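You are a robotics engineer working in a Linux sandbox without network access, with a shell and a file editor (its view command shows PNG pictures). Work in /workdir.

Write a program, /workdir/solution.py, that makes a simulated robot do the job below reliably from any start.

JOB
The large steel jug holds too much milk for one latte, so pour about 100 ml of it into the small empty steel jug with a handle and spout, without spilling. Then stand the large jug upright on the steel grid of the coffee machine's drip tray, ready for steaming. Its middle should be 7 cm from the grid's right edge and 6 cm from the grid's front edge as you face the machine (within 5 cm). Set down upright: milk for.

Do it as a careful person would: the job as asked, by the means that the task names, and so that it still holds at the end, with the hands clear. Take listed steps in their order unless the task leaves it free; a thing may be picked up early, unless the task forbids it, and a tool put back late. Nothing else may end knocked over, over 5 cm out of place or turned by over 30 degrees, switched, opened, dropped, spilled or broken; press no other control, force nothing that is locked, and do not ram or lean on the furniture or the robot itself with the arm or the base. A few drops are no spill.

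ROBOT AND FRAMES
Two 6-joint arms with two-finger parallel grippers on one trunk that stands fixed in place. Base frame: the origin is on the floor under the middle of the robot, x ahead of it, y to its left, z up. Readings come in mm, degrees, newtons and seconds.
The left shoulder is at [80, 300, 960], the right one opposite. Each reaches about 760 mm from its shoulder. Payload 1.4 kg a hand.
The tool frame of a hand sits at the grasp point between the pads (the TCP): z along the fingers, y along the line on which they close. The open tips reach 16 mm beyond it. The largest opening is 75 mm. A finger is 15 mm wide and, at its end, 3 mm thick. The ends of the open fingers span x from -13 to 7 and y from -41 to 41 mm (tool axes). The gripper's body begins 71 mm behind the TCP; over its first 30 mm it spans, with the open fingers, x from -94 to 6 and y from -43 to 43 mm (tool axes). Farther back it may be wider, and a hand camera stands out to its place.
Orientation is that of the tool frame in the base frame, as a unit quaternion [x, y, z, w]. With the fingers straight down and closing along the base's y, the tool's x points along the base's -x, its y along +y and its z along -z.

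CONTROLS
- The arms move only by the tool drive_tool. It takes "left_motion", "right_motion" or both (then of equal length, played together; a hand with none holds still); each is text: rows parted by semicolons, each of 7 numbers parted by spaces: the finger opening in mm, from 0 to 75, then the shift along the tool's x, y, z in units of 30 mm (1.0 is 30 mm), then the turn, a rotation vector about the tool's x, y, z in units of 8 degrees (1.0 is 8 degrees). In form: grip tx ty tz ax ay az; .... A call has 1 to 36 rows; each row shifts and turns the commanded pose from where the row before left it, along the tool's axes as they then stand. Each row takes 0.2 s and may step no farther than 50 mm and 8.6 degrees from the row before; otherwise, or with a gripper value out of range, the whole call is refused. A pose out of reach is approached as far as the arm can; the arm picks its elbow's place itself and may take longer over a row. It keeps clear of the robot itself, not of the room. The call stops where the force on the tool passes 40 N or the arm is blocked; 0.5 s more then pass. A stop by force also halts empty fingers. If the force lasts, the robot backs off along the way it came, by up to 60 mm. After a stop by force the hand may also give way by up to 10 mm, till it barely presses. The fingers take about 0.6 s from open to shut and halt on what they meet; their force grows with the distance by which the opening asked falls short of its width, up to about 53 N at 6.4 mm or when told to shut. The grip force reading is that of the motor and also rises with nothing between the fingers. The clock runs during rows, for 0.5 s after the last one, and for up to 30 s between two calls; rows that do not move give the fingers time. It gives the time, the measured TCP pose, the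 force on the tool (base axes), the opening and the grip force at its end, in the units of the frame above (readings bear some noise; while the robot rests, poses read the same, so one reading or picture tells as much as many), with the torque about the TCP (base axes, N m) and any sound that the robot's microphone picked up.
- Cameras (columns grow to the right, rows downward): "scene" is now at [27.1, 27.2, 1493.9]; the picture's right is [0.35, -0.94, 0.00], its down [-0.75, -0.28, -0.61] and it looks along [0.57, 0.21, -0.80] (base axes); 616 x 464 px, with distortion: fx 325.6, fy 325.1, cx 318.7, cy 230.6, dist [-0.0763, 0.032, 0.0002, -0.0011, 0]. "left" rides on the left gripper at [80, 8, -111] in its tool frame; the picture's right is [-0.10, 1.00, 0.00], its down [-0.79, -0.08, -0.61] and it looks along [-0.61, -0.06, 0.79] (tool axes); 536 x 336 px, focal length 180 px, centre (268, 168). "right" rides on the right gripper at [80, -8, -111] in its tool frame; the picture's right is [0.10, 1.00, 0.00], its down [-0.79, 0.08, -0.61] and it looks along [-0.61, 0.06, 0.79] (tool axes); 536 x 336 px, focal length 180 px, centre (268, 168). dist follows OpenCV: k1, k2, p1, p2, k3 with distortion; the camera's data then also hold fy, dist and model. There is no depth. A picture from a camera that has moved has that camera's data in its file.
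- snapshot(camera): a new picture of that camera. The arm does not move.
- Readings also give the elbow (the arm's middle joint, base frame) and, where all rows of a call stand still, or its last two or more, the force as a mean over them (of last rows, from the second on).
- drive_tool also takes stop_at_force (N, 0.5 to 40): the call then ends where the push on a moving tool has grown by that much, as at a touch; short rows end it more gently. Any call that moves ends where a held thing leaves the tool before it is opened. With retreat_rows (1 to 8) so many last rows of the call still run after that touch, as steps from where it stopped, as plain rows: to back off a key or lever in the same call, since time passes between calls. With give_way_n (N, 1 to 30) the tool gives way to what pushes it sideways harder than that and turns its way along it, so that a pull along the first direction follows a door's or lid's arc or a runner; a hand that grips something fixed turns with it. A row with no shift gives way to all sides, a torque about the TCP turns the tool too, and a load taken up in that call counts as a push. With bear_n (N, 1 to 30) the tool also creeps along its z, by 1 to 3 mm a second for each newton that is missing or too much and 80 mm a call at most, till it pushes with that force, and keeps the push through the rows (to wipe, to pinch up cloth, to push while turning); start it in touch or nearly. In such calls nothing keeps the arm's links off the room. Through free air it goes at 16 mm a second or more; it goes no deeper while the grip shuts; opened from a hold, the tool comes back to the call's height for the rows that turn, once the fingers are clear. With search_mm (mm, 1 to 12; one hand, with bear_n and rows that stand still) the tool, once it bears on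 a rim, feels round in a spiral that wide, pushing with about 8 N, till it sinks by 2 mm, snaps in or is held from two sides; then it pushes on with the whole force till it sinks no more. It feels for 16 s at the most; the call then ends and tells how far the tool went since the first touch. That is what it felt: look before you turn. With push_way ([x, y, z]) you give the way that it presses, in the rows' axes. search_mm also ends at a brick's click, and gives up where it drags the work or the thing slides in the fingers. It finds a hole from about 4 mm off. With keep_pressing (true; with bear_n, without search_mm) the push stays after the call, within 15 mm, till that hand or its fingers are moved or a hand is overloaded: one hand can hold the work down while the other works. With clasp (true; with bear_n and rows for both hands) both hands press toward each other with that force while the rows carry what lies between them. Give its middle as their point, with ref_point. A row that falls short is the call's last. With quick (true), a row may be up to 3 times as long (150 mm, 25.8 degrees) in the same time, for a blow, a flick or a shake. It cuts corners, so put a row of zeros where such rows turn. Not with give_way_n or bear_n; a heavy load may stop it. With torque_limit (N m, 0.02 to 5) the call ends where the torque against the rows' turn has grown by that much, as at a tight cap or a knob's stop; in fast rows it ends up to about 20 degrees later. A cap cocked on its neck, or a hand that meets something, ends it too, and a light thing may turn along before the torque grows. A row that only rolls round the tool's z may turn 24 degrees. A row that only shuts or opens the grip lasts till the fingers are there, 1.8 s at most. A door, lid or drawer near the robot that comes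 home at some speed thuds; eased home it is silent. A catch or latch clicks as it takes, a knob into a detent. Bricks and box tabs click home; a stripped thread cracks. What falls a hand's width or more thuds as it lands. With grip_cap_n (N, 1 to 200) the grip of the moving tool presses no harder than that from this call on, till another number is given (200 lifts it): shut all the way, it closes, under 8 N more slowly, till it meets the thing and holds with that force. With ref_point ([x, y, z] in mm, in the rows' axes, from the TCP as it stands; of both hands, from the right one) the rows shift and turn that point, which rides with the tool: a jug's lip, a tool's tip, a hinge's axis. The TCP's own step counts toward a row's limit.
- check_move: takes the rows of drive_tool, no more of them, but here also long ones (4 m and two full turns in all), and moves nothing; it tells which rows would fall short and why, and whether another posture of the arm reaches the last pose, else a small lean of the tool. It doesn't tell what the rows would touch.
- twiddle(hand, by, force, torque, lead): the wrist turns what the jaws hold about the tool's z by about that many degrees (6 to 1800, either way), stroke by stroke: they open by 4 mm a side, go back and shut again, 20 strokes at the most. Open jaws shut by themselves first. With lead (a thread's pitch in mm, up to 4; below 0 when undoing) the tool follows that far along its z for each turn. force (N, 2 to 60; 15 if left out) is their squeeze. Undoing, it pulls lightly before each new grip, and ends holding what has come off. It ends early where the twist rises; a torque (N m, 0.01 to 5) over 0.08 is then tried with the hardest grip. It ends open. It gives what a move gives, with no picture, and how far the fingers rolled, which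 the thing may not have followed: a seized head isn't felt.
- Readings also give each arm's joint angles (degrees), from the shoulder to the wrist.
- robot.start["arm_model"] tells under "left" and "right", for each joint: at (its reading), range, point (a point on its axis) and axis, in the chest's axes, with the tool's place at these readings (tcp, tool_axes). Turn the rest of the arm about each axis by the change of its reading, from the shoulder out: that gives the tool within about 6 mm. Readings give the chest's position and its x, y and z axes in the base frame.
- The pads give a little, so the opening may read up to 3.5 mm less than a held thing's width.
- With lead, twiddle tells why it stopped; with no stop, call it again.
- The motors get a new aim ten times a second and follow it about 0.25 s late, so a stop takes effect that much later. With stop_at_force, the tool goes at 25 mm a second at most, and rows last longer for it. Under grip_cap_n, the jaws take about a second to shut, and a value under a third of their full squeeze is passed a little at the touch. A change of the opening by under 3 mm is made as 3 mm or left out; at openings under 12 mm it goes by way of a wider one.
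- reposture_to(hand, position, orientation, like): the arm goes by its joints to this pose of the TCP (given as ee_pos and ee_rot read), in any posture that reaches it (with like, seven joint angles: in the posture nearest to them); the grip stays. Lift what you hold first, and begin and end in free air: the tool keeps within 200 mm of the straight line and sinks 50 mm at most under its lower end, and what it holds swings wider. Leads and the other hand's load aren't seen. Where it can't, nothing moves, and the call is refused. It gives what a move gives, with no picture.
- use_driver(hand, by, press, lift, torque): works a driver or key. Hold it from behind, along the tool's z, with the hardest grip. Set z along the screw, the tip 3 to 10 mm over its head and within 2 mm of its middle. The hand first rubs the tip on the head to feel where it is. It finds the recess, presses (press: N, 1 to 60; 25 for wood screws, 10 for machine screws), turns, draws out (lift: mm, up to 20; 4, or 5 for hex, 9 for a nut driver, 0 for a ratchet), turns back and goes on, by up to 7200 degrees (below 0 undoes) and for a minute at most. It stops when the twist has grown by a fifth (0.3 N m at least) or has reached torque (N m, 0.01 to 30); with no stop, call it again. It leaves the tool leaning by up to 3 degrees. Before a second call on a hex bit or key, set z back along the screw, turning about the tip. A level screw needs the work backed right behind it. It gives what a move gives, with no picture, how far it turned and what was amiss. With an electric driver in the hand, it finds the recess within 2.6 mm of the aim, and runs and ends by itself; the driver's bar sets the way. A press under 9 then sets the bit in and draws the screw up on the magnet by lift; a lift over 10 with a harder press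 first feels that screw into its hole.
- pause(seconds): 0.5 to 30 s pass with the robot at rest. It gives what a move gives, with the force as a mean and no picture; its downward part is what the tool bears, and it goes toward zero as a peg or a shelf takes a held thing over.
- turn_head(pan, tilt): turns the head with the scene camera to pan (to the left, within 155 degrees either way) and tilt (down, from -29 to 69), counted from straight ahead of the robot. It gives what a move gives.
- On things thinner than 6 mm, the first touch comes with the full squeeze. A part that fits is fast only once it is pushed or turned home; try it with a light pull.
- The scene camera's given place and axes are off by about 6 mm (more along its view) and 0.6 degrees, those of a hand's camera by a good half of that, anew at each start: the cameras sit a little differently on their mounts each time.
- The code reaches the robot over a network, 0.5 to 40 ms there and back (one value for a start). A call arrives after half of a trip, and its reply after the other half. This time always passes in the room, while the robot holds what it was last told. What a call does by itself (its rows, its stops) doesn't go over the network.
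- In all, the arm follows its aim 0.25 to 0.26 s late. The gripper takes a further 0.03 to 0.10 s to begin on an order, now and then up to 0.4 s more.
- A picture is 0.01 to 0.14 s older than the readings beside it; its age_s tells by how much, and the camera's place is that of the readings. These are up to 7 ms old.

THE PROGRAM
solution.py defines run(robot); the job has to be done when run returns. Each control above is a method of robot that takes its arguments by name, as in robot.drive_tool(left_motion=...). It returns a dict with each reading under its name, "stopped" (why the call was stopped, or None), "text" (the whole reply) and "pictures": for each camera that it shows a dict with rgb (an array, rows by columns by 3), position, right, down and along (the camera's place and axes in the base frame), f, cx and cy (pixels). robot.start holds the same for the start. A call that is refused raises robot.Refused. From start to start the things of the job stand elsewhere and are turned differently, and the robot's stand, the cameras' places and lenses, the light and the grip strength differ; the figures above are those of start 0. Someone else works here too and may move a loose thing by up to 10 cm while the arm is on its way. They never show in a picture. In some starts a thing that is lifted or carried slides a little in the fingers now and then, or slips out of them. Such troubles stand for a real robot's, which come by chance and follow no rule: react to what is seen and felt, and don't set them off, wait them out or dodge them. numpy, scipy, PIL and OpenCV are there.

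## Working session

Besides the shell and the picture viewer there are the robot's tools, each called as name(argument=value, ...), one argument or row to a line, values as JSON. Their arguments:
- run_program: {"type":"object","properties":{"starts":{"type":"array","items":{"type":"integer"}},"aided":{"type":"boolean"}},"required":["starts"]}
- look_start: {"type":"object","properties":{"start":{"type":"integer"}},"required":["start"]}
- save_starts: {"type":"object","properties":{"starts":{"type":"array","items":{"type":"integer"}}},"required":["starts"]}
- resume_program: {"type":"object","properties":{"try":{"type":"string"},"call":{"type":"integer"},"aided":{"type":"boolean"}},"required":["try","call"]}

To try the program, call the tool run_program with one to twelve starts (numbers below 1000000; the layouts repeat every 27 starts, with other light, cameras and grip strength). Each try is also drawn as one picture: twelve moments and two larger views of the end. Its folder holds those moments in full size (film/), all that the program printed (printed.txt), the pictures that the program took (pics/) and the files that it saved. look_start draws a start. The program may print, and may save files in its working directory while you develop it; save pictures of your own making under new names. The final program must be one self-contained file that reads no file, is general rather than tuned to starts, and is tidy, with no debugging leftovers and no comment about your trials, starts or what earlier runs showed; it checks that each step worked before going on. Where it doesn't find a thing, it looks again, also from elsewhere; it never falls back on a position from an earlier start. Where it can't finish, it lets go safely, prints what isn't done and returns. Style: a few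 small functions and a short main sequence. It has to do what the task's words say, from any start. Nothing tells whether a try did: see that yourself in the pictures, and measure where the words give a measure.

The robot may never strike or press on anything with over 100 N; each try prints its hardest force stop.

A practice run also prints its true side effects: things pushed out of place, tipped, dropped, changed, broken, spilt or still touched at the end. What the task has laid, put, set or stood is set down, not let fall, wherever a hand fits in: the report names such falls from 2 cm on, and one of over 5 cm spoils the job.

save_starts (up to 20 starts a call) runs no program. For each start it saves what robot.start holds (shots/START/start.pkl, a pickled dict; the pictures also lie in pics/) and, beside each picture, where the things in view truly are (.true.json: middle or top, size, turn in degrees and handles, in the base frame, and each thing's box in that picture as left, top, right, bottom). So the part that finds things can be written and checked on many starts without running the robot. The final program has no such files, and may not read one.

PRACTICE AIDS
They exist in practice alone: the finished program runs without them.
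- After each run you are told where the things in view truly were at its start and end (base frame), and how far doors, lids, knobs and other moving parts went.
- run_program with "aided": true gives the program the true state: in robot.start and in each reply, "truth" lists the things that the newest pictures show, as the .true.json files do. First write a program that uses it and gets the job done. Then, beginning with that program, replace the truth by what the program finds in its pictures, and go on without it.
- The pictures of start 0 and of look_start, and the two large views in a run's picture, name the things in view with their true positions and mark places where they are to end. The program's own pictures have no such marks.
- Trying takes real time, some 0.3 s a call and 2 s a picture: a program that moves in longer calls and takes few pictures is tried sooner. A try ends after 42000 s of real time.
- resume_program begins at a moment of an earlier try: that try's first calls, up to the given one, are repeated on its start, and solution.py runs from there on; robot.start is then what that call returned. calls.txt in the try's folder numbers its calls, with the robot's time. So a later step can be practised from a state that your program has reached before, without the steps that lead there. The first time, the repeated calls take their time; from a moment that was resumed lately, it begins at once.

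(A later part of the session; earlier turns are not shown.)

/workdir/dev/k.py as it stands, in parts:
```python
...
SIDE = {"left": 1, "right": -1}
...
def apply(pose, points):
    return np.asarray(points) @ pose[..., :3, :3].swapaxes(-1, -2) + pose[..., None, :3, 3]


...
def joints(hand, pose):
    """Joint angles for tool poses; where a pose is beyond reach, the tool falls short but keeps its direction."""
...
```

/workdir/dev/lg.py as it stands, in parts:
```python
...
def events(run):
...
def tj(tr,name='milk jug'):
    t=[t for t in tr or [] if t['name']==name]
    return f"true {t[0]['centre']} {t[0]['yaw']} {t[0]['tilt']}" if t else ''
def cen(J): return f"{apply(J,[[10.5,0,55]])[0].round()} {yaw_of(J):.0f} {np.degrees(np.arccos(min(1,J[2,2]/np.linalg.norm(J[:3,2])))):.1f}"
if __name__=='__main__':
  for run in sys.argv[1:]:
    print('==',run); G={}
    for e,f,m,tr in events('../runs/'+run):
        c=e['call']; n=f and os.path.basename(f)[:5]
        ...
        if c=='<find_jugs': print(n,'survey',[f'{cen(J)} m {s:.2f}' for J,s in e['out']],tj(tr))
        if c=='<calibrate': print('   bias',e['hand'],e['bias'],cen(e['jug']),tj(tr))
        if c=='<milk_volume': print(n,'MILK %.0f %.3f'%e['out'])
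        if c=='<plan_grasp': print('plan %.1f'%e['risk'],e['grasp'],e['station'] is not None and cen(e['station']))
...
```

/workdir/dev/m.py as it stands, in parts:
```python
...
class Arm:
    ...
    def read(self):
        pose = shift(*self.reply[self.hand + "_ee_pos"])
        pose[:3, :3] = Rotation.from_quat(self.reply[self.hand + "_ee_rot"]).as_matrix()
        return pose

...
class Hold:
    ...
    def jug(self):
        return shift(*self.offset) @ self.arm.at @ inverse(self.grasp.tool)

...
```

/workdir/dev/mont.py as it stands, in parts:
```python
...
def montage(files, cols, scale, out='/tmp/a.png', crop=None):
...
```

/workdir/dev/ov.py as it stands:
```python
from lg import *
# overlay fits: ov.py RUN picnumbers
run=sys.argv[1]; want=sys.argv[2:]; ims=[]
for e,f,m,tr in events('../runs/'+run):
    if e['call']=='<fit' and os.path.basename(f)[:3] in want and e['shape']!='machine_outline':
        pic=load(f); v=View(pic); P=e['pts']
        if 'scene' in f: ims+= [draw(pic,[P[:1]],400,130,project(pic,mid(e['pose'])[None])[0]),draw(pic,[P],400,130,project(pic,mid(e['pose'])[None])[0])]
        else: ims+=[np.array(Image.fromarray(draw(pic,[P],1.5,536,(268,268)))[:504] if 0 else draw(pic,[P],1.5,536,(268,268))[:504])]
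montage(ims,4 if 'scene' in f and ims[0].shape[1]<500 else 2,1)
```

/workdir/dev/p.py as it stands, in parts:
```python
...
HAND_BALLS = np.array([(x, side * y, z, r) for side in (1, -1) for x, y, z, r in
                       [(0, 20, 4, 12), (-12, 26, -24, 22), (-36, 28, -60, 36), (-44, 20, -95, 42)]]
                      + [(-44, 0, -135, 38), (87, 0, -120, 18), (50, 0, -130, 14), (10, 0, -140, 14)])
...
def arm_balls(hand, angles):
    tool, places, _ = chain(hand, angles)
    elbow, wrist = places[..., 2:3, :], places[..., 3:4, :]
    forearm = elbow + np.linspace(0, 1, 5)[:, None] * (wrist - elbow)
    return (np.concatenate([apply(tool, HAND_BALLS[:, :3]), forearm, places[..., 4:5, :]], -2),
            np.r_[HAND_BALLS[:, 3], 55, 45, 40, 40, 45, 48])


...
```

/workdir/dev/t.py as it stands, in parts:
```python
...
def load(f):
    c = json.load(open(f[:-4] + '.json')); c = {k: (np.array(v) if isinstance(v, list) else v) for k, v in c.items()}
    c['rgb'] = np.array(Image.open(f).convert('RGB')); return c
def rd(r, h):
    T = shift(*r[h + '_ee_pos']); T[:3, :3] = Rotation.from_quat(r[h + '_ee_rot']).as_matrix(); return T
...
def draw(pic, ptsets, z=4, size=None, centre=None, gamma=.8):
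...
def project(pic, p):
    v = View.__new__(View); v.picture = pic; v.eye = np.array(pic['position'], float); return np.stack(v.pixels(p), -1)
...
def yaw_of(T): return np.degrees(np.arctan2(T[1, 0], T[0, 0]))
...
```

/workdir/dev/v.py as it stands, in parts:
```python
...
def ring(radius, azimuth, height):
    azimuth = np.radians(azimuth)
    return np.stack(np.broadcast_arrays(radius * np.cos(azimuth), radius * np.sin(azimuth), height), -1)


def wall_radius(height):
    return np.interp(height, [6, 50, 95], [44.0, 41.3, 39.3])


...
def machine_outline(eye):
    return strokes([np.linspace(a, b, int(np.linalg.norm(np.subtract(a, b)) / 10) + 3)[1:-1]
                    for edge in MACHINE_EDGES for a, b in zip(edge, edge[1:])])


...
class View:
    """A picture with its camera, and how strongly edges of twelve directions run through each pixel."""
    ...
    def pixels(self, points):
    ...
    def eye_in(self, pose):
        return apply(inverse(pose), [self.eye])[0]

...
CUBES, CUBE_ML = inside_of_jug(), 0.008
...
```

```bash
cd /workdir/dev; python - <<'E'
s=open('lg.py').read()
s=s.replace("        if c=='<milk_volume'","        if c=='<calibrate': print('   bias',e['hand'],e['bias'],cen(e['jug']),tj(tr))\n        if c=='<milk_volume'")
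open('lg.py','w').write(s)
E
python lg.py 014_start1 014_start6 014_start12 014_start14 | cut -c1-220
```

```text
== 014_start1
006_s survey ['[573. -57. 945.] 15 0.0 m 0.41', '[ 415. -184.  955.] 144 0.0 m 0.39'] true [395.0, -182.0, 955.0] 144.0 0
plan 18.8 29 [ 410. -132.  955.] -168 0.0
009_r jug_ m 0.39 d [-11.   1.   7.] [ 1. -2. -1.] [ 403. -183.  963.] 142 2.3 
   bias right [ 0.   0.1  0.2 -0.5  0.3 -1.1] [ 405. -186.  961.] 143 2.0 true [395.0, -182.0, 955.0] 144.0 0
011_r jug_ m 0.46 d [ 1. -1. -0.] [-1.  0.  1.] [ 405. -184.  962.] 143 1.9 
   bias right [ 0.   0.2  0.4 -0.7  0.5 -1.3] [ 407. -188.  960.] 143 1.1 true [395.0, -182.0, 955.0] 144.0 0
shut 30.2 5.0 true [408.0, -176.0, 957.0] 133.0 3
>set_down
open 43.8 42.0 true [400.0, -124.0, 955.0] -180.0 0
035_s survey ['[573. -56. 945.] 15 0.0 m 0.42', '[ 421. -125.  955.] -178 0.0 m 0.40'] true [400.0, -124.0, 955.0] -180.0 0
plan 10.7 4 [ 410. -127.  955.] -168 0.0
039_l jug_ m 0.46 d [-28.   6. -20.] [-4. -8.  0.] [ 391. -119.  937.] -178 8.7 
   bias left [ 0.  -0.1 -0.1 -3.8  0.  -4.1] [ 409. -125.  956.] -178 0.7 true [400.0, -124.0, 955.0] -180.0 0
041_l jug_ m 0.42 d [ 1.  2. -1.] [ 1. -1. -0.] [ 403. -120.  930.] -177 9.3 
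   bias left [ 0.  -0.1 -0.1 -3.6  0.  -4.9] [ 410. -123.  956.] -178 0.9 true [400.0, -124.0, 955.0] -180.0 0
shut 76.5 2.8 true [399.0, -126.0, 955.0] -177.0 1
>set_down
open 89.5 41.7 true [388.0, -128.0, 955.0] -166.0 0
063_s survey ['[573. -57. 945.] 15 0.0 m 0.41', '[ 406. -129.  955.] -164 0.0 m 0.38'] true [387.0, -128.0, 955.0] -166.0 0
plan 9.1 5 [ 475. -195.  955.] -120 0.0
068_l jug_ m 0.45 d [-9. -1.  1.] [-1. -0.  0.] [ 379. -123.  934.] -163 9.5 
   bias left [ 0.  -0.1 -0.1 -3.9  0.  -4.9] [ 397. -130.  955.] -163 1.0 true [387.0, -128.0, 955.0] -166.0 0
070_l jug_ m 0.43 d [0. 3. 1.] [ 2.  0. -1.] [ 390. -124.  930.] -164 8.3 
   bias left [ 0.  -0.1 -0.1 -3.7  0.  -5. ] [ 398. -127.  956.] -164 0.5 true [387.0, -128.0, 955.0] -166.0 0
shut 126.9 2.8 true [387.0, -131.0, 956.0] -162.0 2
>set_down
open 142.5 41.7 true [455.0, -194.0, 955.0] -116.0 0
090_s survey ['[572. -57. 945.] 15 0.0 m 0.42', '[ 476. -195.  955.] -115 0.0 m 0.44'] true [455.0, -194.0, 955.0] -116.0 0
plan 5.4 9 False
093_r jug_ m 0.47 d [-19.  -9.  -4.] [-3.  1. -1.] [ 458. -199.  954.] -116 3.5 
   bias right [ 0.   0.2  0.4 -1.2  0.1 -2. ] [ 457. -203.  952.] -116 2.7 true [455.0, -194.0, 955.0] -116.0 0
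095_r jug_ m 0.39 d [-3. -0.  1.] [ 0. -0.  0.] [ 456. -202.  955.] -115 3.2 
   bias right [ 0.   0.2  0.4 -1.5  0.2 -2.2] [ 454. -204.  954.] -115 2.4 true [455.0, -194.0, 955.0] -116.0 0
shut 178.7 2.8 true [458.0, -197.0, 955.0] -108.0 0
107_s bare m 0.48 d [-20.  -0.  -2.] [0. 0. 6.] [ 254.    4. 1150.] -18 0.5 true [242.0, -1.0, 1149.0] -17.0 1
107_s MILK 274 0.063
111_s smal m 0.44 d [ 1. -1.  0.] [ 0.  0. -0.] [573. -57. 945.] 15 0.0 
111_s bare m 0.41 d [21. -4.  0.] [0. 0. 8.] [ 608. -126. 1074.] -64 0.1 true [583.0, -128.0, 1074.0] -71.0 1
113_s smal m 0.41 d [ 1. -0.  0.] [ 0.  0. -0.] [573. -57. 945.] 15 0.0 
113_s bare m 0.47 d [ 6. -9.  0.] [0. 0. 1.] [ 599. -148. 1056.] -70 38.7 true [573.0, -150.0, 1056.0] -81.0 40
tip [ 39.2  55.3 219.2] reached 54.8
120_s bare m 0.44 d [-37.  16.   0.] [-0. -0. -7.] [ 234.   22. 1153.] -7 0.5 true [225.0, 18.0, 1150.0] -8.0 1
120_s MILK 216 0.137
123_s smal m 0.37 d [ 3. -0.  0.] [0. 0. 4.] [575. -56. 945.] 19 0.0 
123_s bare m 0.38 d [26. -4.  1.] [ 0. -0.  6.] [ 612. -127. 1076.] -66 0.3 true [589.0, -128.0, 1075.0] -72.0 1
125_s smal m 0.38 d [ 3. -1.  0.] [0. 0. 5.] [575. -57. 945.] 20 0.0 
125_s bare m 0.45 d [ 4. -7. -0.] [ 0.  0. -2.] [ 593. -147. 1051.] -73 43.6 true [569.0, -149.0, 1051.0] -80.0 45
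tip [ 43.8  58.6 174.2] reached 57.8
132_s bare m 0.46 d [-28.  16.  -4.] [ 0.  0. -5.] [ 241.   21. 1148.] -17 0.6 true [229.0, 16.0, 1149.0] -17.0 1
132_s MILK 175 0.086
>stand_aside
>set_down
open 268.8 41.7 true [416.0, -65.0, 955.0] -23.0 0
148_s survey ['[575. -56. 945.] 20 0.0 m 0.34', '[435. -64. 955.] -22 0.0 m 0.42'] true [416.0, -65.0, 955.0] -23.0 0
plan 2.2 9 False
152_r jug_ m 0.45 d [-2. -4.  1.] [-1.  0. -1.] [426. -66. 960.] -23 3.5 
   bias right [ 0.   0.3  0.5 -1.7  0.1 -2.4] [433. -68. 956.] -23 0.7 true [416.0, -65.0, 955.0] -23.0 0
154_r jug_ m 0.39 d [-2. -1. -2.] [-0. -0.  0.] [429. -69. 959.] -23 3.5 
   bias right [ 0.   0.2  0.5 -1.7  0.1 -2.3] [431. -69. 954.] -23 1.1 true [416.0, -65.0, 955.0] -23.0 0
shut 306.9 2.8 true [420.0, -64.0, 955.0] -17.0 1
>stand_on_grid
167_s bare m 0.34 d [-25.  -1.  -2.] [-0.  0.  1.] [ 624. -174. 1083.] -131 1.2 true [648.0, -175.0, 1087.0] -126.0 2
169_s bare m 0.36 d [ 3.  5. -1.] [ 0.  0. -9.] [ 680. -175. 1061.] -140 1.2 true [702.0, -181.0, 1064.0] -127.0 2
STOP 330.4 stopped in row 15 (right hand): the force on the tool passed its limit at 40 N (the readings are from after the stop); the commanded pose is now the measured one [] [743.8, -226.5, 1071.9] [16.3, 53.0, 0.0, 57
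179_s survey ['[572. -56. 945.] 21 0.0 m 0.40'] true [306.0, -579.0, 1132.0] -122.0 5
>stand_on_grid
182_s bare m 0.31 d [35.  1.  3.] [ 0. -0.  8.] [ 687. -175. 1095.] -124 0.3 true [660.0, -175.0, 1093.0] -105.0 1
184_s bare m 0.30 d [ -2. -15.   0.] [ -0.  -0. -14.] [ 675. -185. 1061.] -146 0.5 true [654.0, -174.0, 1063.0] -112.0 2
>set_down
open 368.5 41.7 true [773.0, -166.0, 1016.0] -99.0 0
195_s jug_ m 0.33 d [ 9. -1.  0.] [ 0.  0. 11.] [ 810. -174. 1016.] -120 0.0 
== 014_start6
006_s survey ['[600. 301. 945.] -176 0.0 m 0.36', '[573. -59. 955.] 104 0.0 m 0.44'] true [564.0, -62.0, 955.0] 109.0 0
plan 2.9 0 False
009_l jug_ m 0.41 d [-14.  -8.  14.] [2. 2. 2.] [558. -68. 969.] 107 2.6 
   bias left [ 0.   0.3  0.2  0.9  0.  -0.8] [556. -64. 960.] 107 2.4 true [564.0, -62.0, 955.0] 109.0 0
011_l jug_ m 0.34 d [-1. -2. -2.] [-0. -0.  0.] [556. -68. 967.] 107 2.2 
   bias left [ 0.   0.4  0.3  0.6  0.2 -0.9] [555. -65. 958.] 108 1.9 true [564.0, -62.0, 955.0] 109.0 0
shut 31.1 2.6 true [564.0, -62.0, 955.0] 109.0 1
025_s bare m 0.52 d [-17.  -7.  -1.] [-0. -0.  5.] [ 253.    6. 1150.] 29 1.3 true [255.0, -1.0, 1149.0] 25.0 1
025_s MILK 274 0.129
029_s smal m 0.34 d [ 0. -1.  0.] [0. 0. 1.] [600. 300. 945.] -176 0.0 
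029_s bare m 0.38 d [ 5. 14.  3.] [ 0.  0. -2.] [ 606.  383. 1076.] 94 0.3 true [605.0, 368.0, 1075.0] 92.0 1
031_s smal m 0.33 d [ 1. -1.  0.] [0. 0. 0.] [601. 300. 945.] -176 0.0 
031_s bare m 0.46 d [9. 3. 1.] [-0.  0. -4.] [ 611.  392. 1053.] 90 38.2 true [599.0, 377.0, 1056.0] 92.0 38
tip [ 39.2  55.3 219.2] reached 54.3
040_s bare m 0.51 d [-16. -25.  -0.] [ 0.  0. -1.] [ 253.  -13. 1150.] 22 1.1 true [255.0, -15.0, 1148.0] 25.0 1
040_s MILK 210 0.147
044_s smal m 0.32 d [-1. -1.  0.] [0. 0. 2.] [600. 300. 945.] -175 0.0 
044_s bare m 0.40 d [ 9. 22.  3.] [-0. -0.  2.] [ 610.  390. 1075.] 98 0.4 true [607.0, 377.0, 1074.0] 99.0 1
047_s smal m 0.33 d [ 2. -1.  0.] [ 0.  0. -1.] [602. 300. 945.] -178 0.0 
047_s bare m 0.39 d [7. 2. 1.] [ 0.  0. -3.] [ 606.  389. 1056.] 91 42.5 true [595.0, 377.0, 1059.0] 96.0 42
tip [ 43.3  57.5 174.2] reached 56.5
056_s bare m 0.49 d [-18. -24.   1.] [-0.  0. -2.] [ 253.  -14. 1150.] 22 1.3 true [256.0, -16.0, 1147.0] 27.0 1
056_s MILK 195 0.157
059_s smal m 0.30 d [ 1. -1.  0.] [ 0.  0. -0.] [601. 300. 945.] -177 0.0 
059_s bare m 0.40 d [14. 22.  3.] [-0. -0.  3.] [ 615.  390. 1073.] 98 0.6 true [610.0, 380.0, 1072.0] 101.0 1
061_s smal m 0.32 d [-0. -0.  0.] [0. 0. 1.] [600. 301. 945.] -176 0.0 
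061_s bare m 0.41 d [8. 7. 1.] [-0. -0.  2.] [ 604.  392. 1053.] 98 44.7 true [592.0, 376.0, 1057.0] 99.0 44
tip [ 45.5  58.3 174.2] reached 57.9
070_s bare m 0.51 d [-18. -25.   3.] [-0. -0. -2.] [ 255.  -13. 1154.] 22 0.9 true [257.0, -16.0, 1149.0] 25.0 1
070_s MILK 164 0.162
>stand_on_grid
074_s bare m 0.38 d [17. 18.  2.] [-0.  0. -1.] [ 644.  163. 1092.] 120 0.5 true [632.0, 152.0, 1092.0] 123.0 1
076_s bare m 0.37 d [3. 6. 1.] [-0.  0.  9.] [ 658.  147. 1063.] 129 0.5 true [645.0, 135.0, 1065.0] 124.0 1
>set_down
open 164.1 41.9 true [763.0, 129.0, 1016.0] 115.0 0
089_s jug_ m 0.35 d [ 0. -9.  0.] [ 0.  0. -6.] [ 778.  136. 1016.] 115 0.0 
== 014_start12
006_s survey ['[533. 325. 945.] -103 0.0 m 0.43', '[454.  12. 955.] -27 0.0 m 0.43'] true [452.0, 18.0, 955.0] -25.0 0
plan 6.2 11 [430.  19. 955.] 12 0.0
010_r jug_ m 0.43 d [6. 1. 2.] [-1. -1.  3.] [460.  13. 957.] -24 1.8 
   bias right [ 0.   0.1  0.1  0.  -0.   1.2] [458.  15. 957.] -24 1.0 true [452.0, 18.0, 955.0] -25.0 0
014_r jug_ m 0.38 d [-2. -2.  0.] [-0. -1. -0.] [457.  13. 957.] -24 2.2 
   bias right [ 0.   0.2  0.1 -0.  -0.   1.5] [456.  13. 957.] -24 1.0 true [452.0, 18.0, 955.0] -25.0 0
shut 32.4 2.9 true [455.0, 18.0, 955.0] -20.0 0
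>set_down
open 47.1 41.8 true [428.0, 26.0, 955.0] 16.0 0
034_s survey ['[534. 325. 945.] -102 0.0 m 0.43', '[429.  22. 955.] 15 0.0 m 0.44'] true [428.0, 26.0, 955.0] 16.0 0
plan 2.9 1 False
039_l jug_ m 0.44 d [4. 1. 0.] [1. 3. 1.] [432.  22. 955.] 16 3.2 
   bias left [ 0.   0.   0.  -1.3  0.  -1.7] [438.  24. 956.] 16 0.7 true [428.0, 26.0, 955.0] 16.0 0
041_l jug_ m 0.31 d [-6.  5.  2.] [ 1.  0. -0.] [430.  28. 958.] 15 3.6 
   bias left [ 0.   0.1  0.1 -1.7 -0.  -1.8] [432.  29. 958.] 15 1.3 true [428.0, 26.0, 955.0] 16.0 0
shut 83.1 2.9 true [428.0, 26.0, 955.0] 15.0 0
052_s bare m 0.53 d [ 4. -6. -3.] [ 0. -0.  4.] [ 274.    4. 1148.] 16 1.1 true [270.0, 9.0, 1151.0] 15.0 1
052_s MILK 262 0.142
056_s smal m 0.44 d [ 2. -2.  0.] [ 0.  0. -3.] [535. 323. 945.] -105 0.0 
056_s bare m 0.40 d [ 3.  5. -0.] [ 0. -0. -2.] [ 531.  405. 1072.] 93 1.0 true [527.0, 413.0, 1074.0] 98.0 1
058_s smal m 0.44 d [ 1. -0.  0.] [ 0.  0. -1.] [535. 325. 945.] -103 0.0 
058_s bare m 0.47 d [-1.  3.  1.] [0. 0. 2.] [ 526.  423. 1060.] 98 39.9 true [523.0, 431.0, 1065.0] 99.0 40
tip [ 40.4  56.4 206.9] reached 55.9
066_s bare m 0.51 d [ -3. -17.  -2.] [-0.  0. -2.] [ 267.   -7. 1148.] 10 1.0 true [262.0, 0.0, 1150.0] 14.0 1
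066_s MILK 180 0.137
069_s smal m 0.43 d [ 2. -1.  0.] [ 0.  0. -3.] [535. 324. 945.] -105 0.0 
069_s bare m 0.42 d [ 5. 10.  1.] [-0.  0.  3.] [ 533.  410. 1074.] 99 0.7 true [533.0, 420.0, 1074.0] 100.0 1
071_s smal m 0.43 d [ 1. -1.  0.] [ 0.  0. -2.] [534. 324. 945.] -104 0.0 
071_s bare m 0.47 d [-3. -0.  1.] [-0.  0. -1.] [ 524.  418. 1061.] 93 44.0 true [526.0, 431.0, 1062.0] 96.0 44
tip [ 44.9  57.7 161.9] reached 57.1
080_s bare m 0.52 d [  1. -28.  -4.] [-0. -0.  7.] [ 272.  -17. 1147.] 19 1.1 true [267.0, -9.0, 1151.0] 23.0 1
080_s MILK 166 0.139
>stand_on_grid
085_s bare m 0.34 d [15. 28.  3.] [-0.  0. -4.] [ 642.  163. 1093.] 115 0.1 true [642.0, 167.0, 1091.0] 123.0 2
087_s bare m 0.35 d [4. 2. 0.] [ 0.  0. -4.] [ 659.  136. 1064.] 115 0.5 true [655.0, 141.0, 1064.0] 127.0 2
>set_down
open 180.6 41.8 true [769.0, 139.0, 1016.0] 131.0 0
099_s jug_ m 0.35 d [-3.  1.  0.] [0. 0. 9.] [ 771.  136. 1016.] 128 0.0 
== 014_start14
006_s survey ['[618. 206. 945.] 169 0.0 m 0.36', '[418. 146. 955.] 57 0.0 m 0.41'] true [413.0, 138.0, 955.0] 58.0 0
plan 4.4 0 False
010_l jug_ m 0.38 d [  0.  -6. -15.] [ 3. -0.  1.] [417. 140. 940.] 58 3.1 
   bias left [ 0.  -0.1 -0.1 -2.9 -0.   2. ] [422. 137. 954.] 58 0.7 true [413.0, 138.0, 955.0] 58.0 0
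013_l jug_ m 0.28 d [-7.  1.  1.] [ 0. -1.  0.] [412. 139. 941.] 58 3.7 
   bias left [ 0.  -0.1 -0.1 -3.1 -0.   2.3] [414. 138. 956.] 58 1.1 true [413.0, 138.0, 955.0] 58.0 0
shut 34.0 3.0 true [413.0, 138.0, 955.0] 58.0 0
030_s bare m 0.52 d [-3. -8. -4.] [ 0.  0. -0.] [ 269.    5. 1150.] 24 0.5 true [266.0, 0.0, 1152.0] 24.0 2
030_s MILK 286 0.161
033_s smal m 0.38 d [ 2. -3.  0.] [0. 0. 2.] [620. 203. 945.] 170 0.0 
033_s bare m 0.35 d [ 5. 12.  2.] [ 0. -0. -1.] [ 640.  282. 1075.] 83 0.2 true [630.0, 277.0, 1073.0] 85.0 1
035_s smal m 0.37 d [ 2. -1.  0.] [0. 0. 1.] [621. 204. 945.] 170 0.0 
035_s bare m 0.38 d [5. 4. 0.] [ 0. -0. -3.] [ 641.  294. 1053.] 79 37.5 true [624.0, 288.0, 1057.0] 85.0 38
tip [ 38.   54.2 231.3] reached 54.1
047_s bare m 0.46 d [-14. -17.  -2.] [-0. -0. -2.] [ 262.   -8. 1148.] 22 0.2 true [259.0, -12.0, 1149.0] 29.0 2
047_s MILK 215 0.190
050_s smal m 0.37 d [ 0. -4.  0.] [0. 0. 2.] [619. 202. 945.] 170 0.0 
050_s bare m 0.37 d [ 9. 17.  1.] [-0. -0. -1.] [ 643.  289. 1073.] 83 0.5 true [631.0, 282.0, 1071.0] 91.0 1
053_s smal m 0.33 d [ 4. -4.  0.] [ 0.  0. -4.] [622. 203. 945.] 165 0.0 
053_s bare m 0.36 d [4. 7. 2.] [ 0.  0. -0.] [ 639.  296. 1055.] 83 42.6 true [621.0, 287.0, 1060.0] 94.0 43
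tip [ 43.1  56.6 186.3] reached 56.4
064_s bare m 0.49 d [-17. -30.  -3.] [-0.  0.  3.] [ 259.  -19. 1145.] 15 0.4 true [257.0, -23.0, 1147.0] 20.0 2
064_s MILK 189 0.173
>stand_on_grid
068_s bare m 0.39 d [ 6. 18.  0.] [-0.  0. -6.] [ 637.  160. 1088.] 114 0.8 true [619.0, 158.0, 1088.0] 125.0 2
071_s bare m 0.36 d [-2.  0. -1.] [-0.  0.  8.] [ 657.  135. 1065.] 128 0.2 true [640.0, 132.0, 1066.0] 130.0 2
>set_down
open 137.1 41.8 true [764.0, 135.0, 1016.0] 123.0 0
084_s jug_ m 0.33 d [  4. -19.   0.] [ 0.  0. 14.] [ 783.  114. 1016.] 134 0.0 
```

View /workdir/runs/014_start1/film.png

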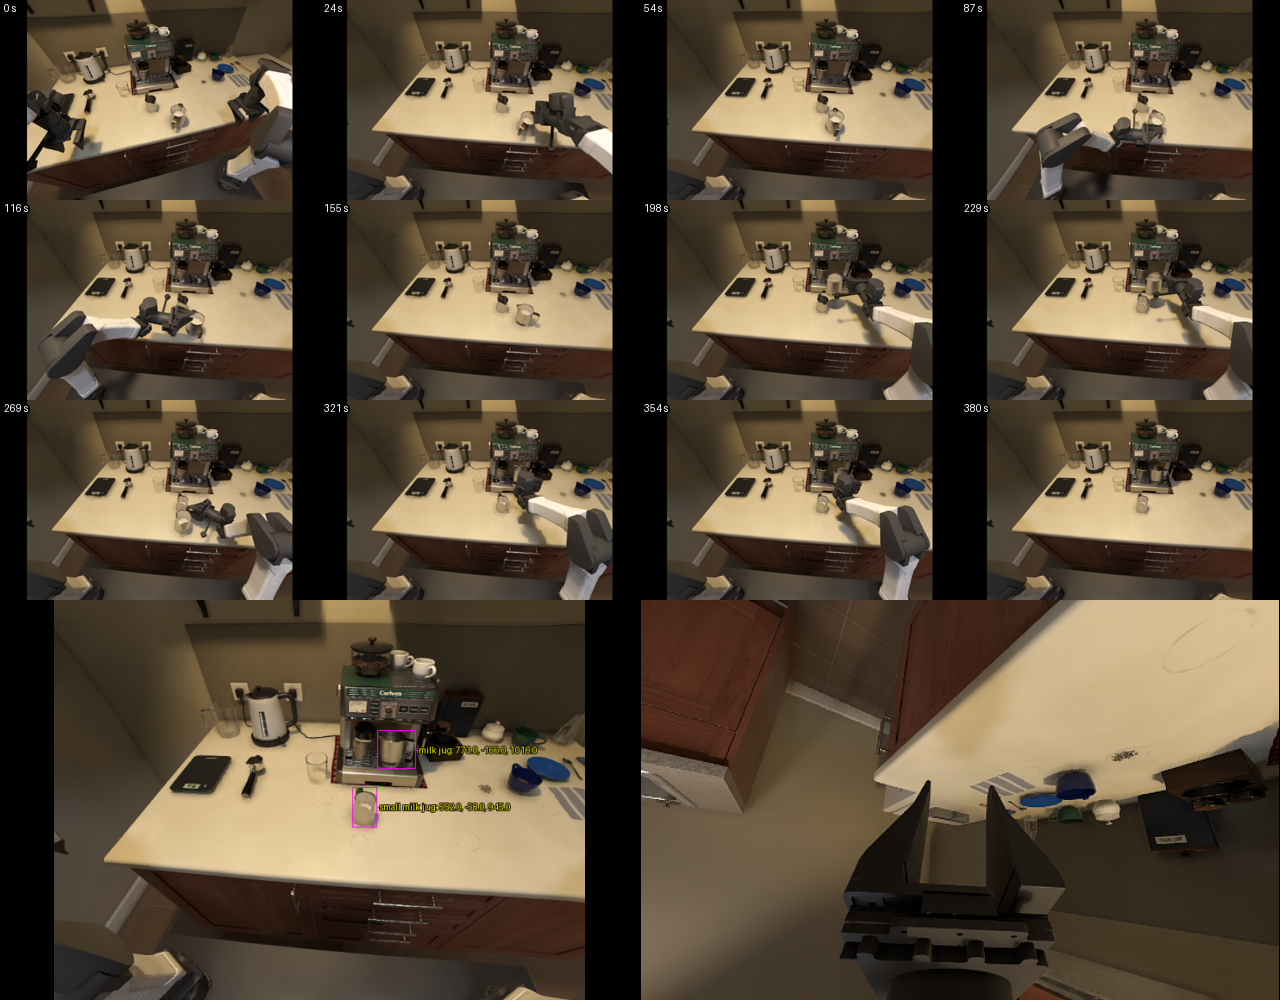

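```bash
cd /workdir/dev; python ov.py 014_start1 107 120 132 167 169 182 184 195
```

```text
(no output)
```

View /tmp/a.png

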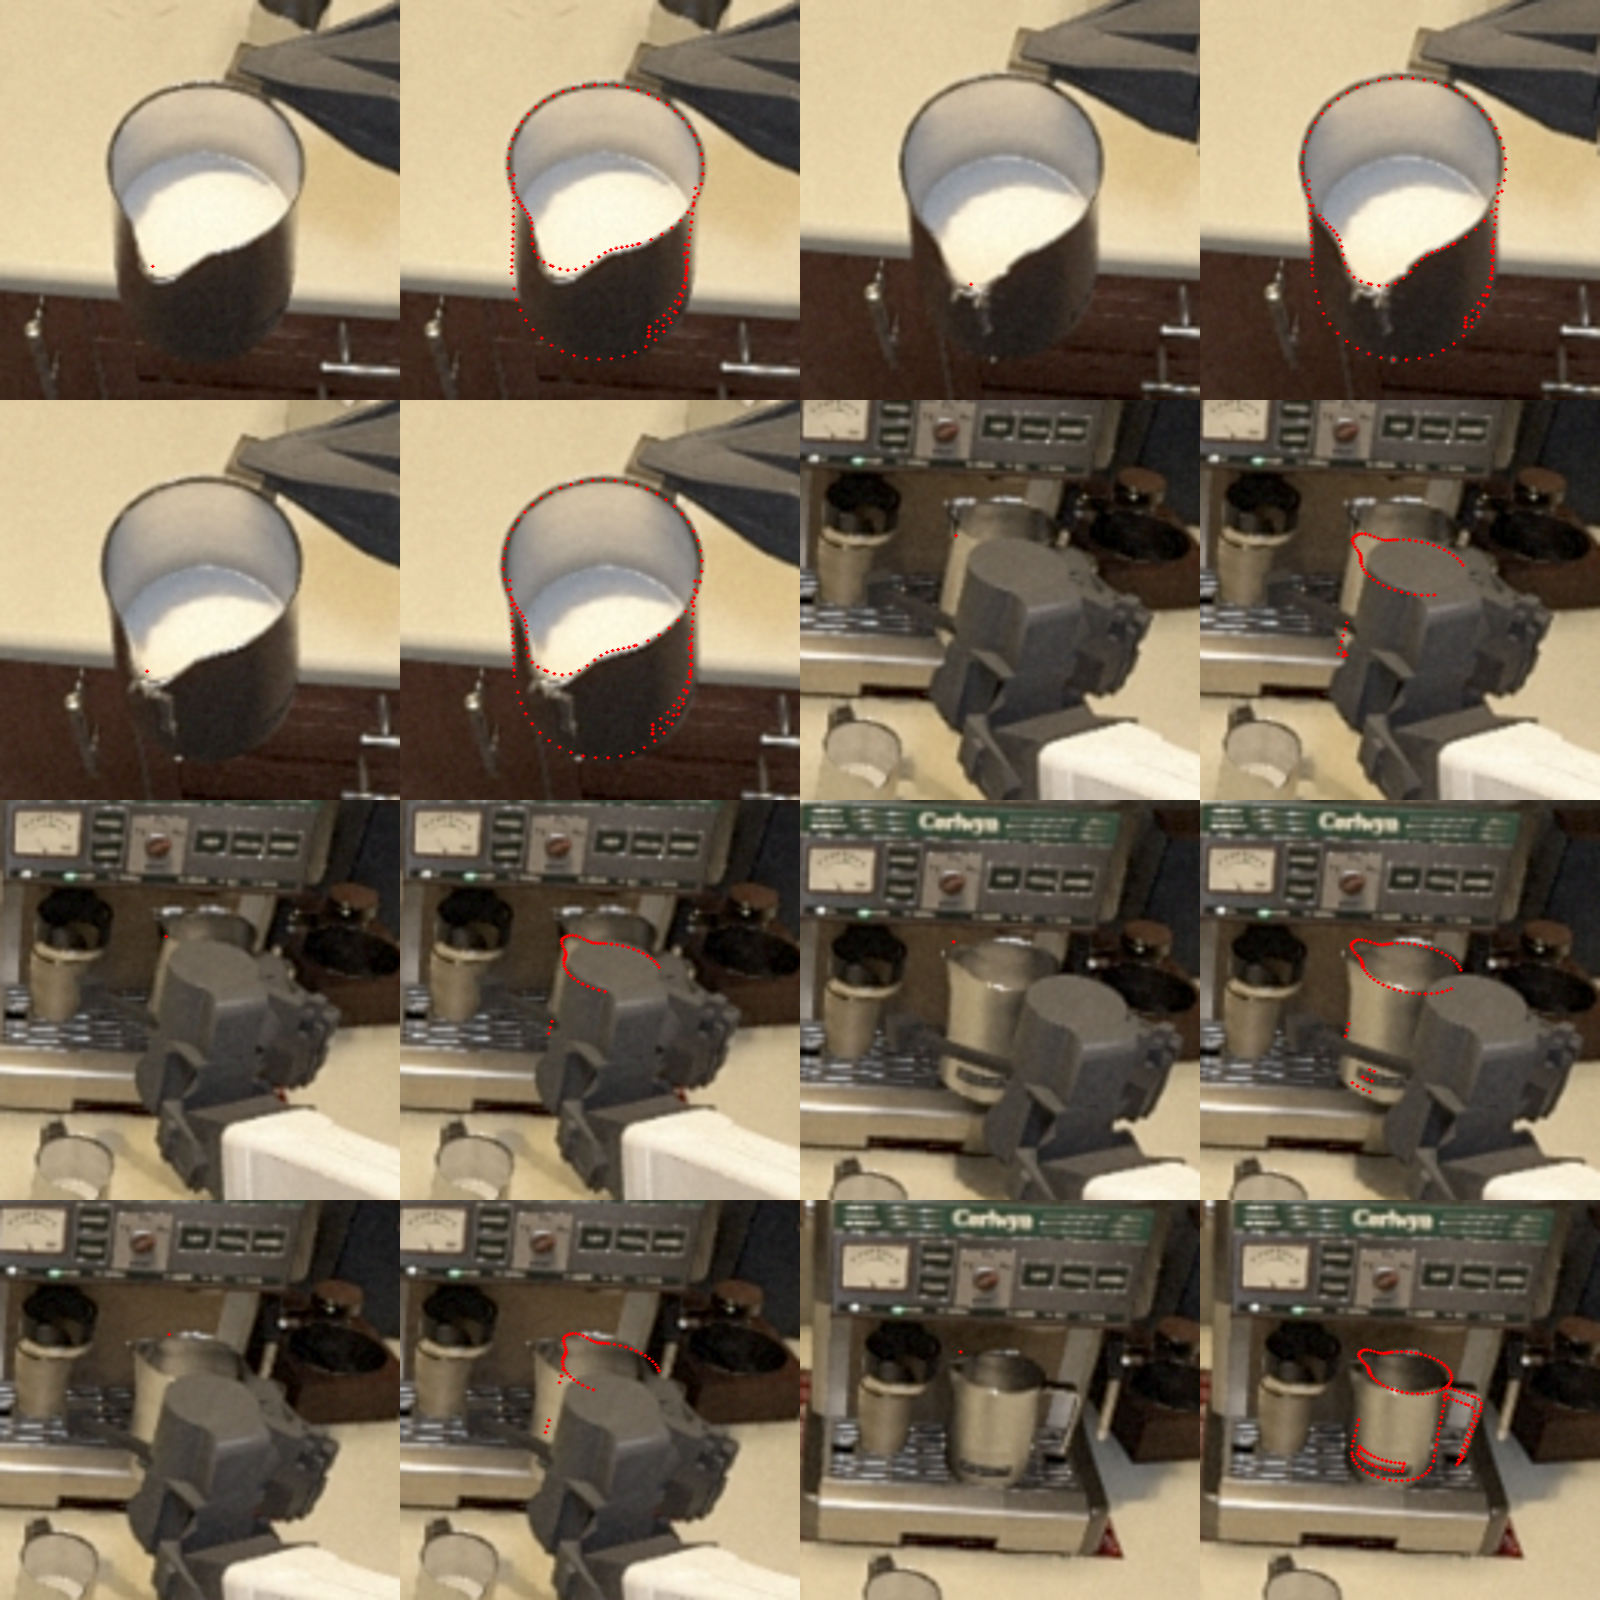

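```bash
cd /workdir/dev; cat > gz.py <<'E'
from lg import *
import matplotlib; 
E
python -c "import matplotlib" ; cat > gz.py <<'E'
from lg import *
def gauges(runs):
    for run in runs:
        for e,f,m,tr in events('../runs/'+run):
            if e['call']=='<milk_volume' and 'scene' in f: yield run,f,e['jug'],e['out']
def unwrap(v,jug,levels,span=60):
    eye=v.eye_in(jug); around=np.degrees(np.arctan2(-eye[1],-eye[0]))+np.linspace(-span,span,121)
    edge=ring(wall_radius(levels[:,None])-1,around,levels[:,None]); edge[...,2]-=edge[...,:2]@jug[2,:2]
    u,w=v.pixels(apply(jug,edge))
    return np.dstack([map_coordinates(v.picture['rgb'][...,c].astype(float),[w,u],order=3) for c in range(3)])
def vol(level): return CUBE_ML*((level-CUBES[:,2])/2+.5).clip(0,1).sum()
if __name__=='__main__':
    ims=[]; levels=np.arange(95,5,-.4)
    for run,f,J,out in gauges(sys.argv[1:]):
        v=View(load(f)); U=unwrap(v,J,levels)[:,::-1]
        lo,hi=np.percentile(U[:150],[2,99]); im=cv2.resize(((U-lo)/(hi-lo)*235+10).clip(0,255).astype(np.uint8),(196,225))
        V=np.array([vol(l) for l in levels]); r=np.abs(V-out[0]).argmin(); im[r,:14]=(255,0,0); im[r,-14:]=(255,0,0)
        cv2.putText(im,f'{run[:3]}/{run[9:]} {out[0]:.0f} {out[1]:.2f}',(2,12),0,.45,(255,0,0),1); ims.append(im)
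    montage(ims,8,1)
E
python gz.py 008_start22 008_start3 013_start1 013_start22 013_start3 014_start1 014_start6 014_start12 014_start14
```

```text
Traceback (most recent call last):
  File "<string>", line 1, in <module>
    import matplotlib
ModuleNotFoundError: No module named 'matplotlib'
```

View /tmp/a.png

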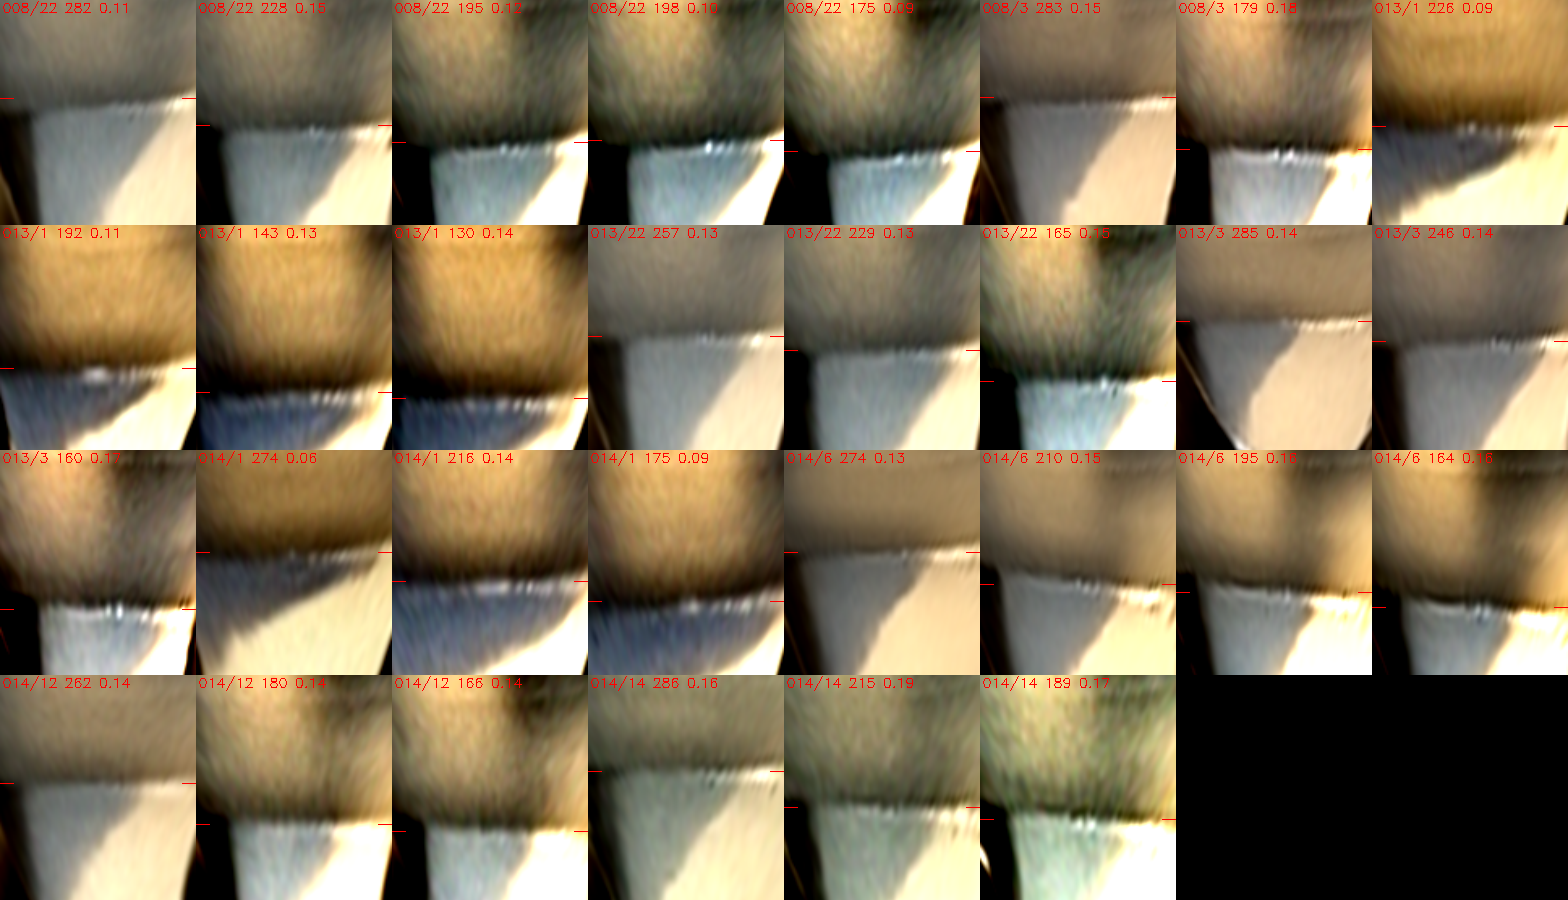

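```bash
cd /workdir/dev; cat > ab.py <<'E'
from lg import *
from p import *
ims=[]
for a in sys.argv[1:]:
  run,want=a.split(':'); want=want.split(','); B={h:np.zeros(6) for h in SIDE}; hand=None; off=np.zeros(3)
  for e,f,m,tr in events('../runs/'+run):
    if e['call']=='<calibrate': B[e['hand']]=e['bias']; hand=e['hand']
    if e['call']=='<pick_up': off=e['offset']
    if e['call']=='snapshot' and os.path.basename(f)[:3] in want:
        pic=load(f); c,r=arm_balls(hand,joints(hand,rd(m,hand))+B[hand]); c=c+off; u=project(pic,c); cen_=u[-1]*.6+u[0]*.4
        im=draw(pic,[c[:1]],520,220,cen_); z=520/220; o=(cen_-110).astype(int)
        for k,(uu,cc,rr) in enumerate(zip(u,c,r)):
            d=(cc-pic['position'])@pic['along']; cv2.circle(im,tuple(int(x) for x in (uu-o)*z),int(rr*pic['f']/d*z),(0,255,0) if k>=len(HAND_BALLS) else (255,0,0),1)
        ims.append(im)
montage(ims,3,1)
E
python ab.py 014_start1:167,182,111 014_start6:074,029,025
```

```text
(no output)
```

View /tmp/a.png

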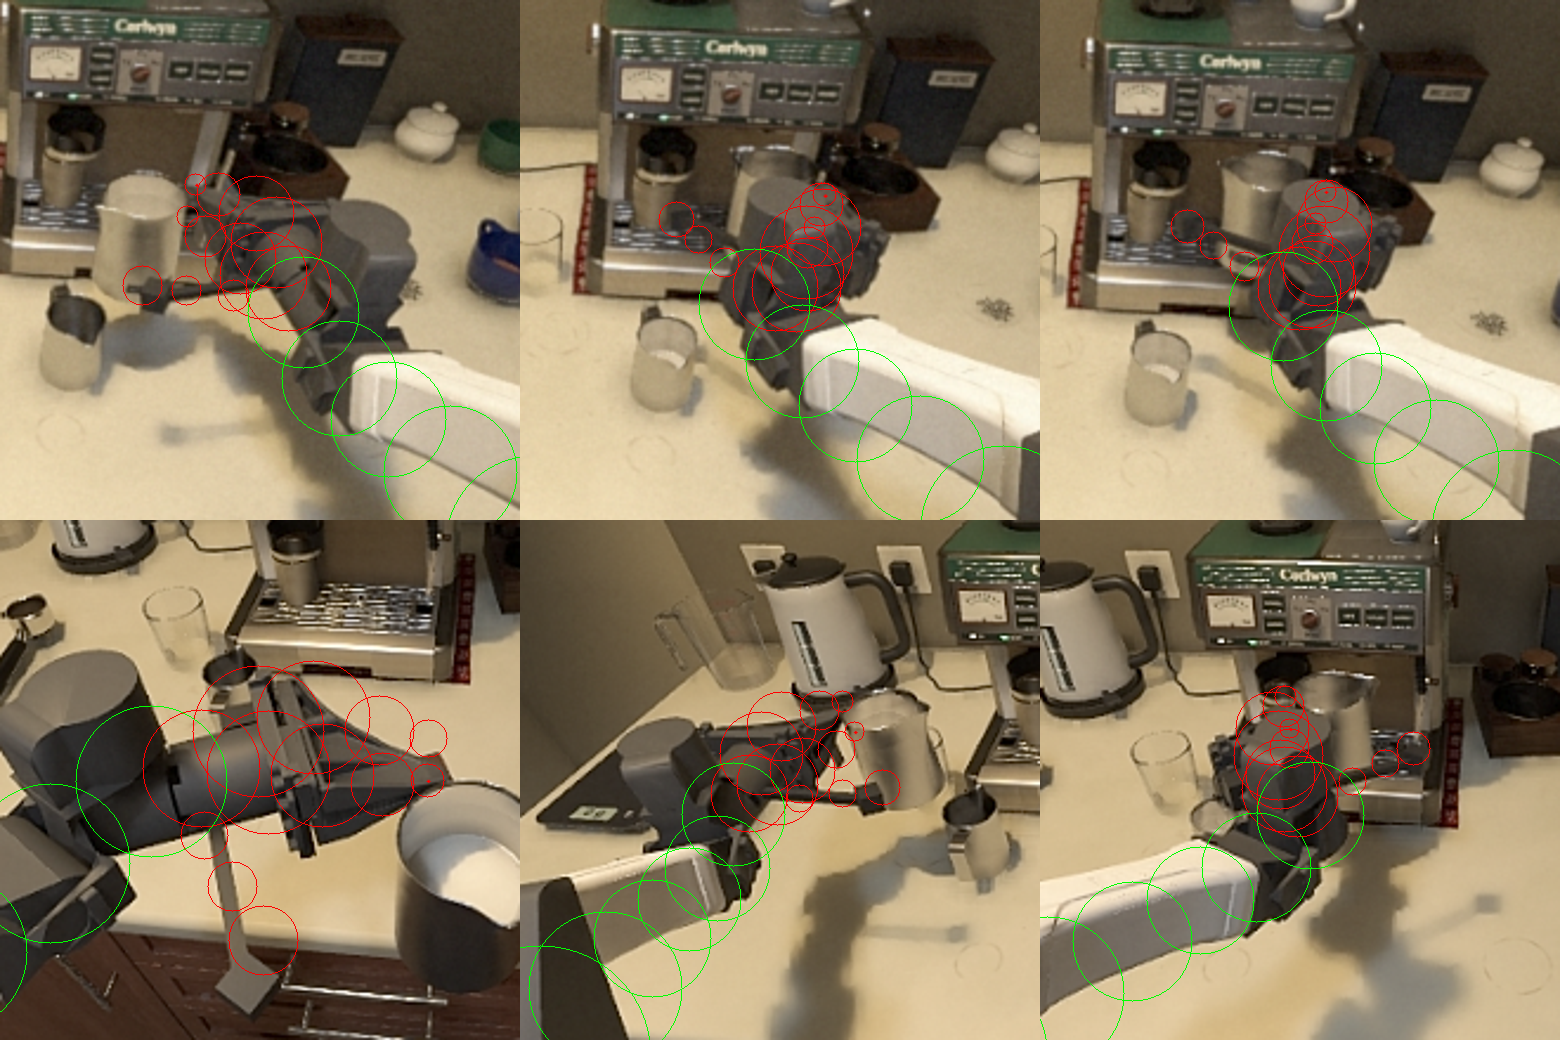

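```bash
cd /workdir/dev; cat > mc.py <<'E'
from lg import *
for run in sys.argv[1:]:
    for e,f,m,tr in events('../runs/'+run):
        if e['call']=='<find_jugs':
            M=e['machine']; t=[t for t in tr if t['name']=='small milk jug']; b=[t for t in tr if t['name']=='brewing spot']
            S=e['out'][0][0]
            print(run,M[:3,3],'%.1f'%yaw_of(M),'spot',b and b[0]['top'],'small err',t and (apply(S,[[10.5,0,55]])[0]-t[0]['centre']).round(),t and t[0]['centre'])
            break
E
python mc.py 013_start3 013_start22 014_start1 014_start6 014_start12 014_start14; python - <<'E'
from lg import *
ims=[]
for run in ['014_start6','014_start14','014_start1']:
    for e,f,m,tr in events('../runs/'+run):
        if e['call']=='<find_jugs':
            pic=load(f); M=e['machine']; ims.append(draw(pic,[apply(M,machine_outline(None)[0])],520,150,project(pic,apply(M,[[0,134,90]]))[0])); break
montage(ims,3,1)
E
```

```text
013_start3 [739.4  44.8 961. ] 0.9 spot [792.0, 122.0, 961.0] small err [10.  1.  0.] [416.0, 138.0, 945.0]
013_start22 [735.5  40.4 961. ] 0.9 spot [792.0, 122.0, 961.0] small err [ 1. -3.  0.] [483.0, 317.0, 945.0]
014_start1 [ 752.9 -252.8  961. ] 0.4 spot [792.0, -178.0, 961.0] small err [21.  1.  0.] [552.0, -58.0, 945.0]
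014_start6 [729.1  53.1 961. ] 0.5 spot [792.0, 122.0, 961.0] small err [ 2. 12.  0.] [598.0, 289.0, 945.0]
014_start12 [724.5  38.8 961. ] -0.7 spot [792.0, 122.0, 961.0] small err [-1. -5.  0.] [534.0, 330.0, 945.0]
014_start14 [732.2  49.5 961. ] 0.0 spot [792.0, 122.0, 961.0] small err [ 9. 11.  0.] [609.0, 195.0, 945.0]
```

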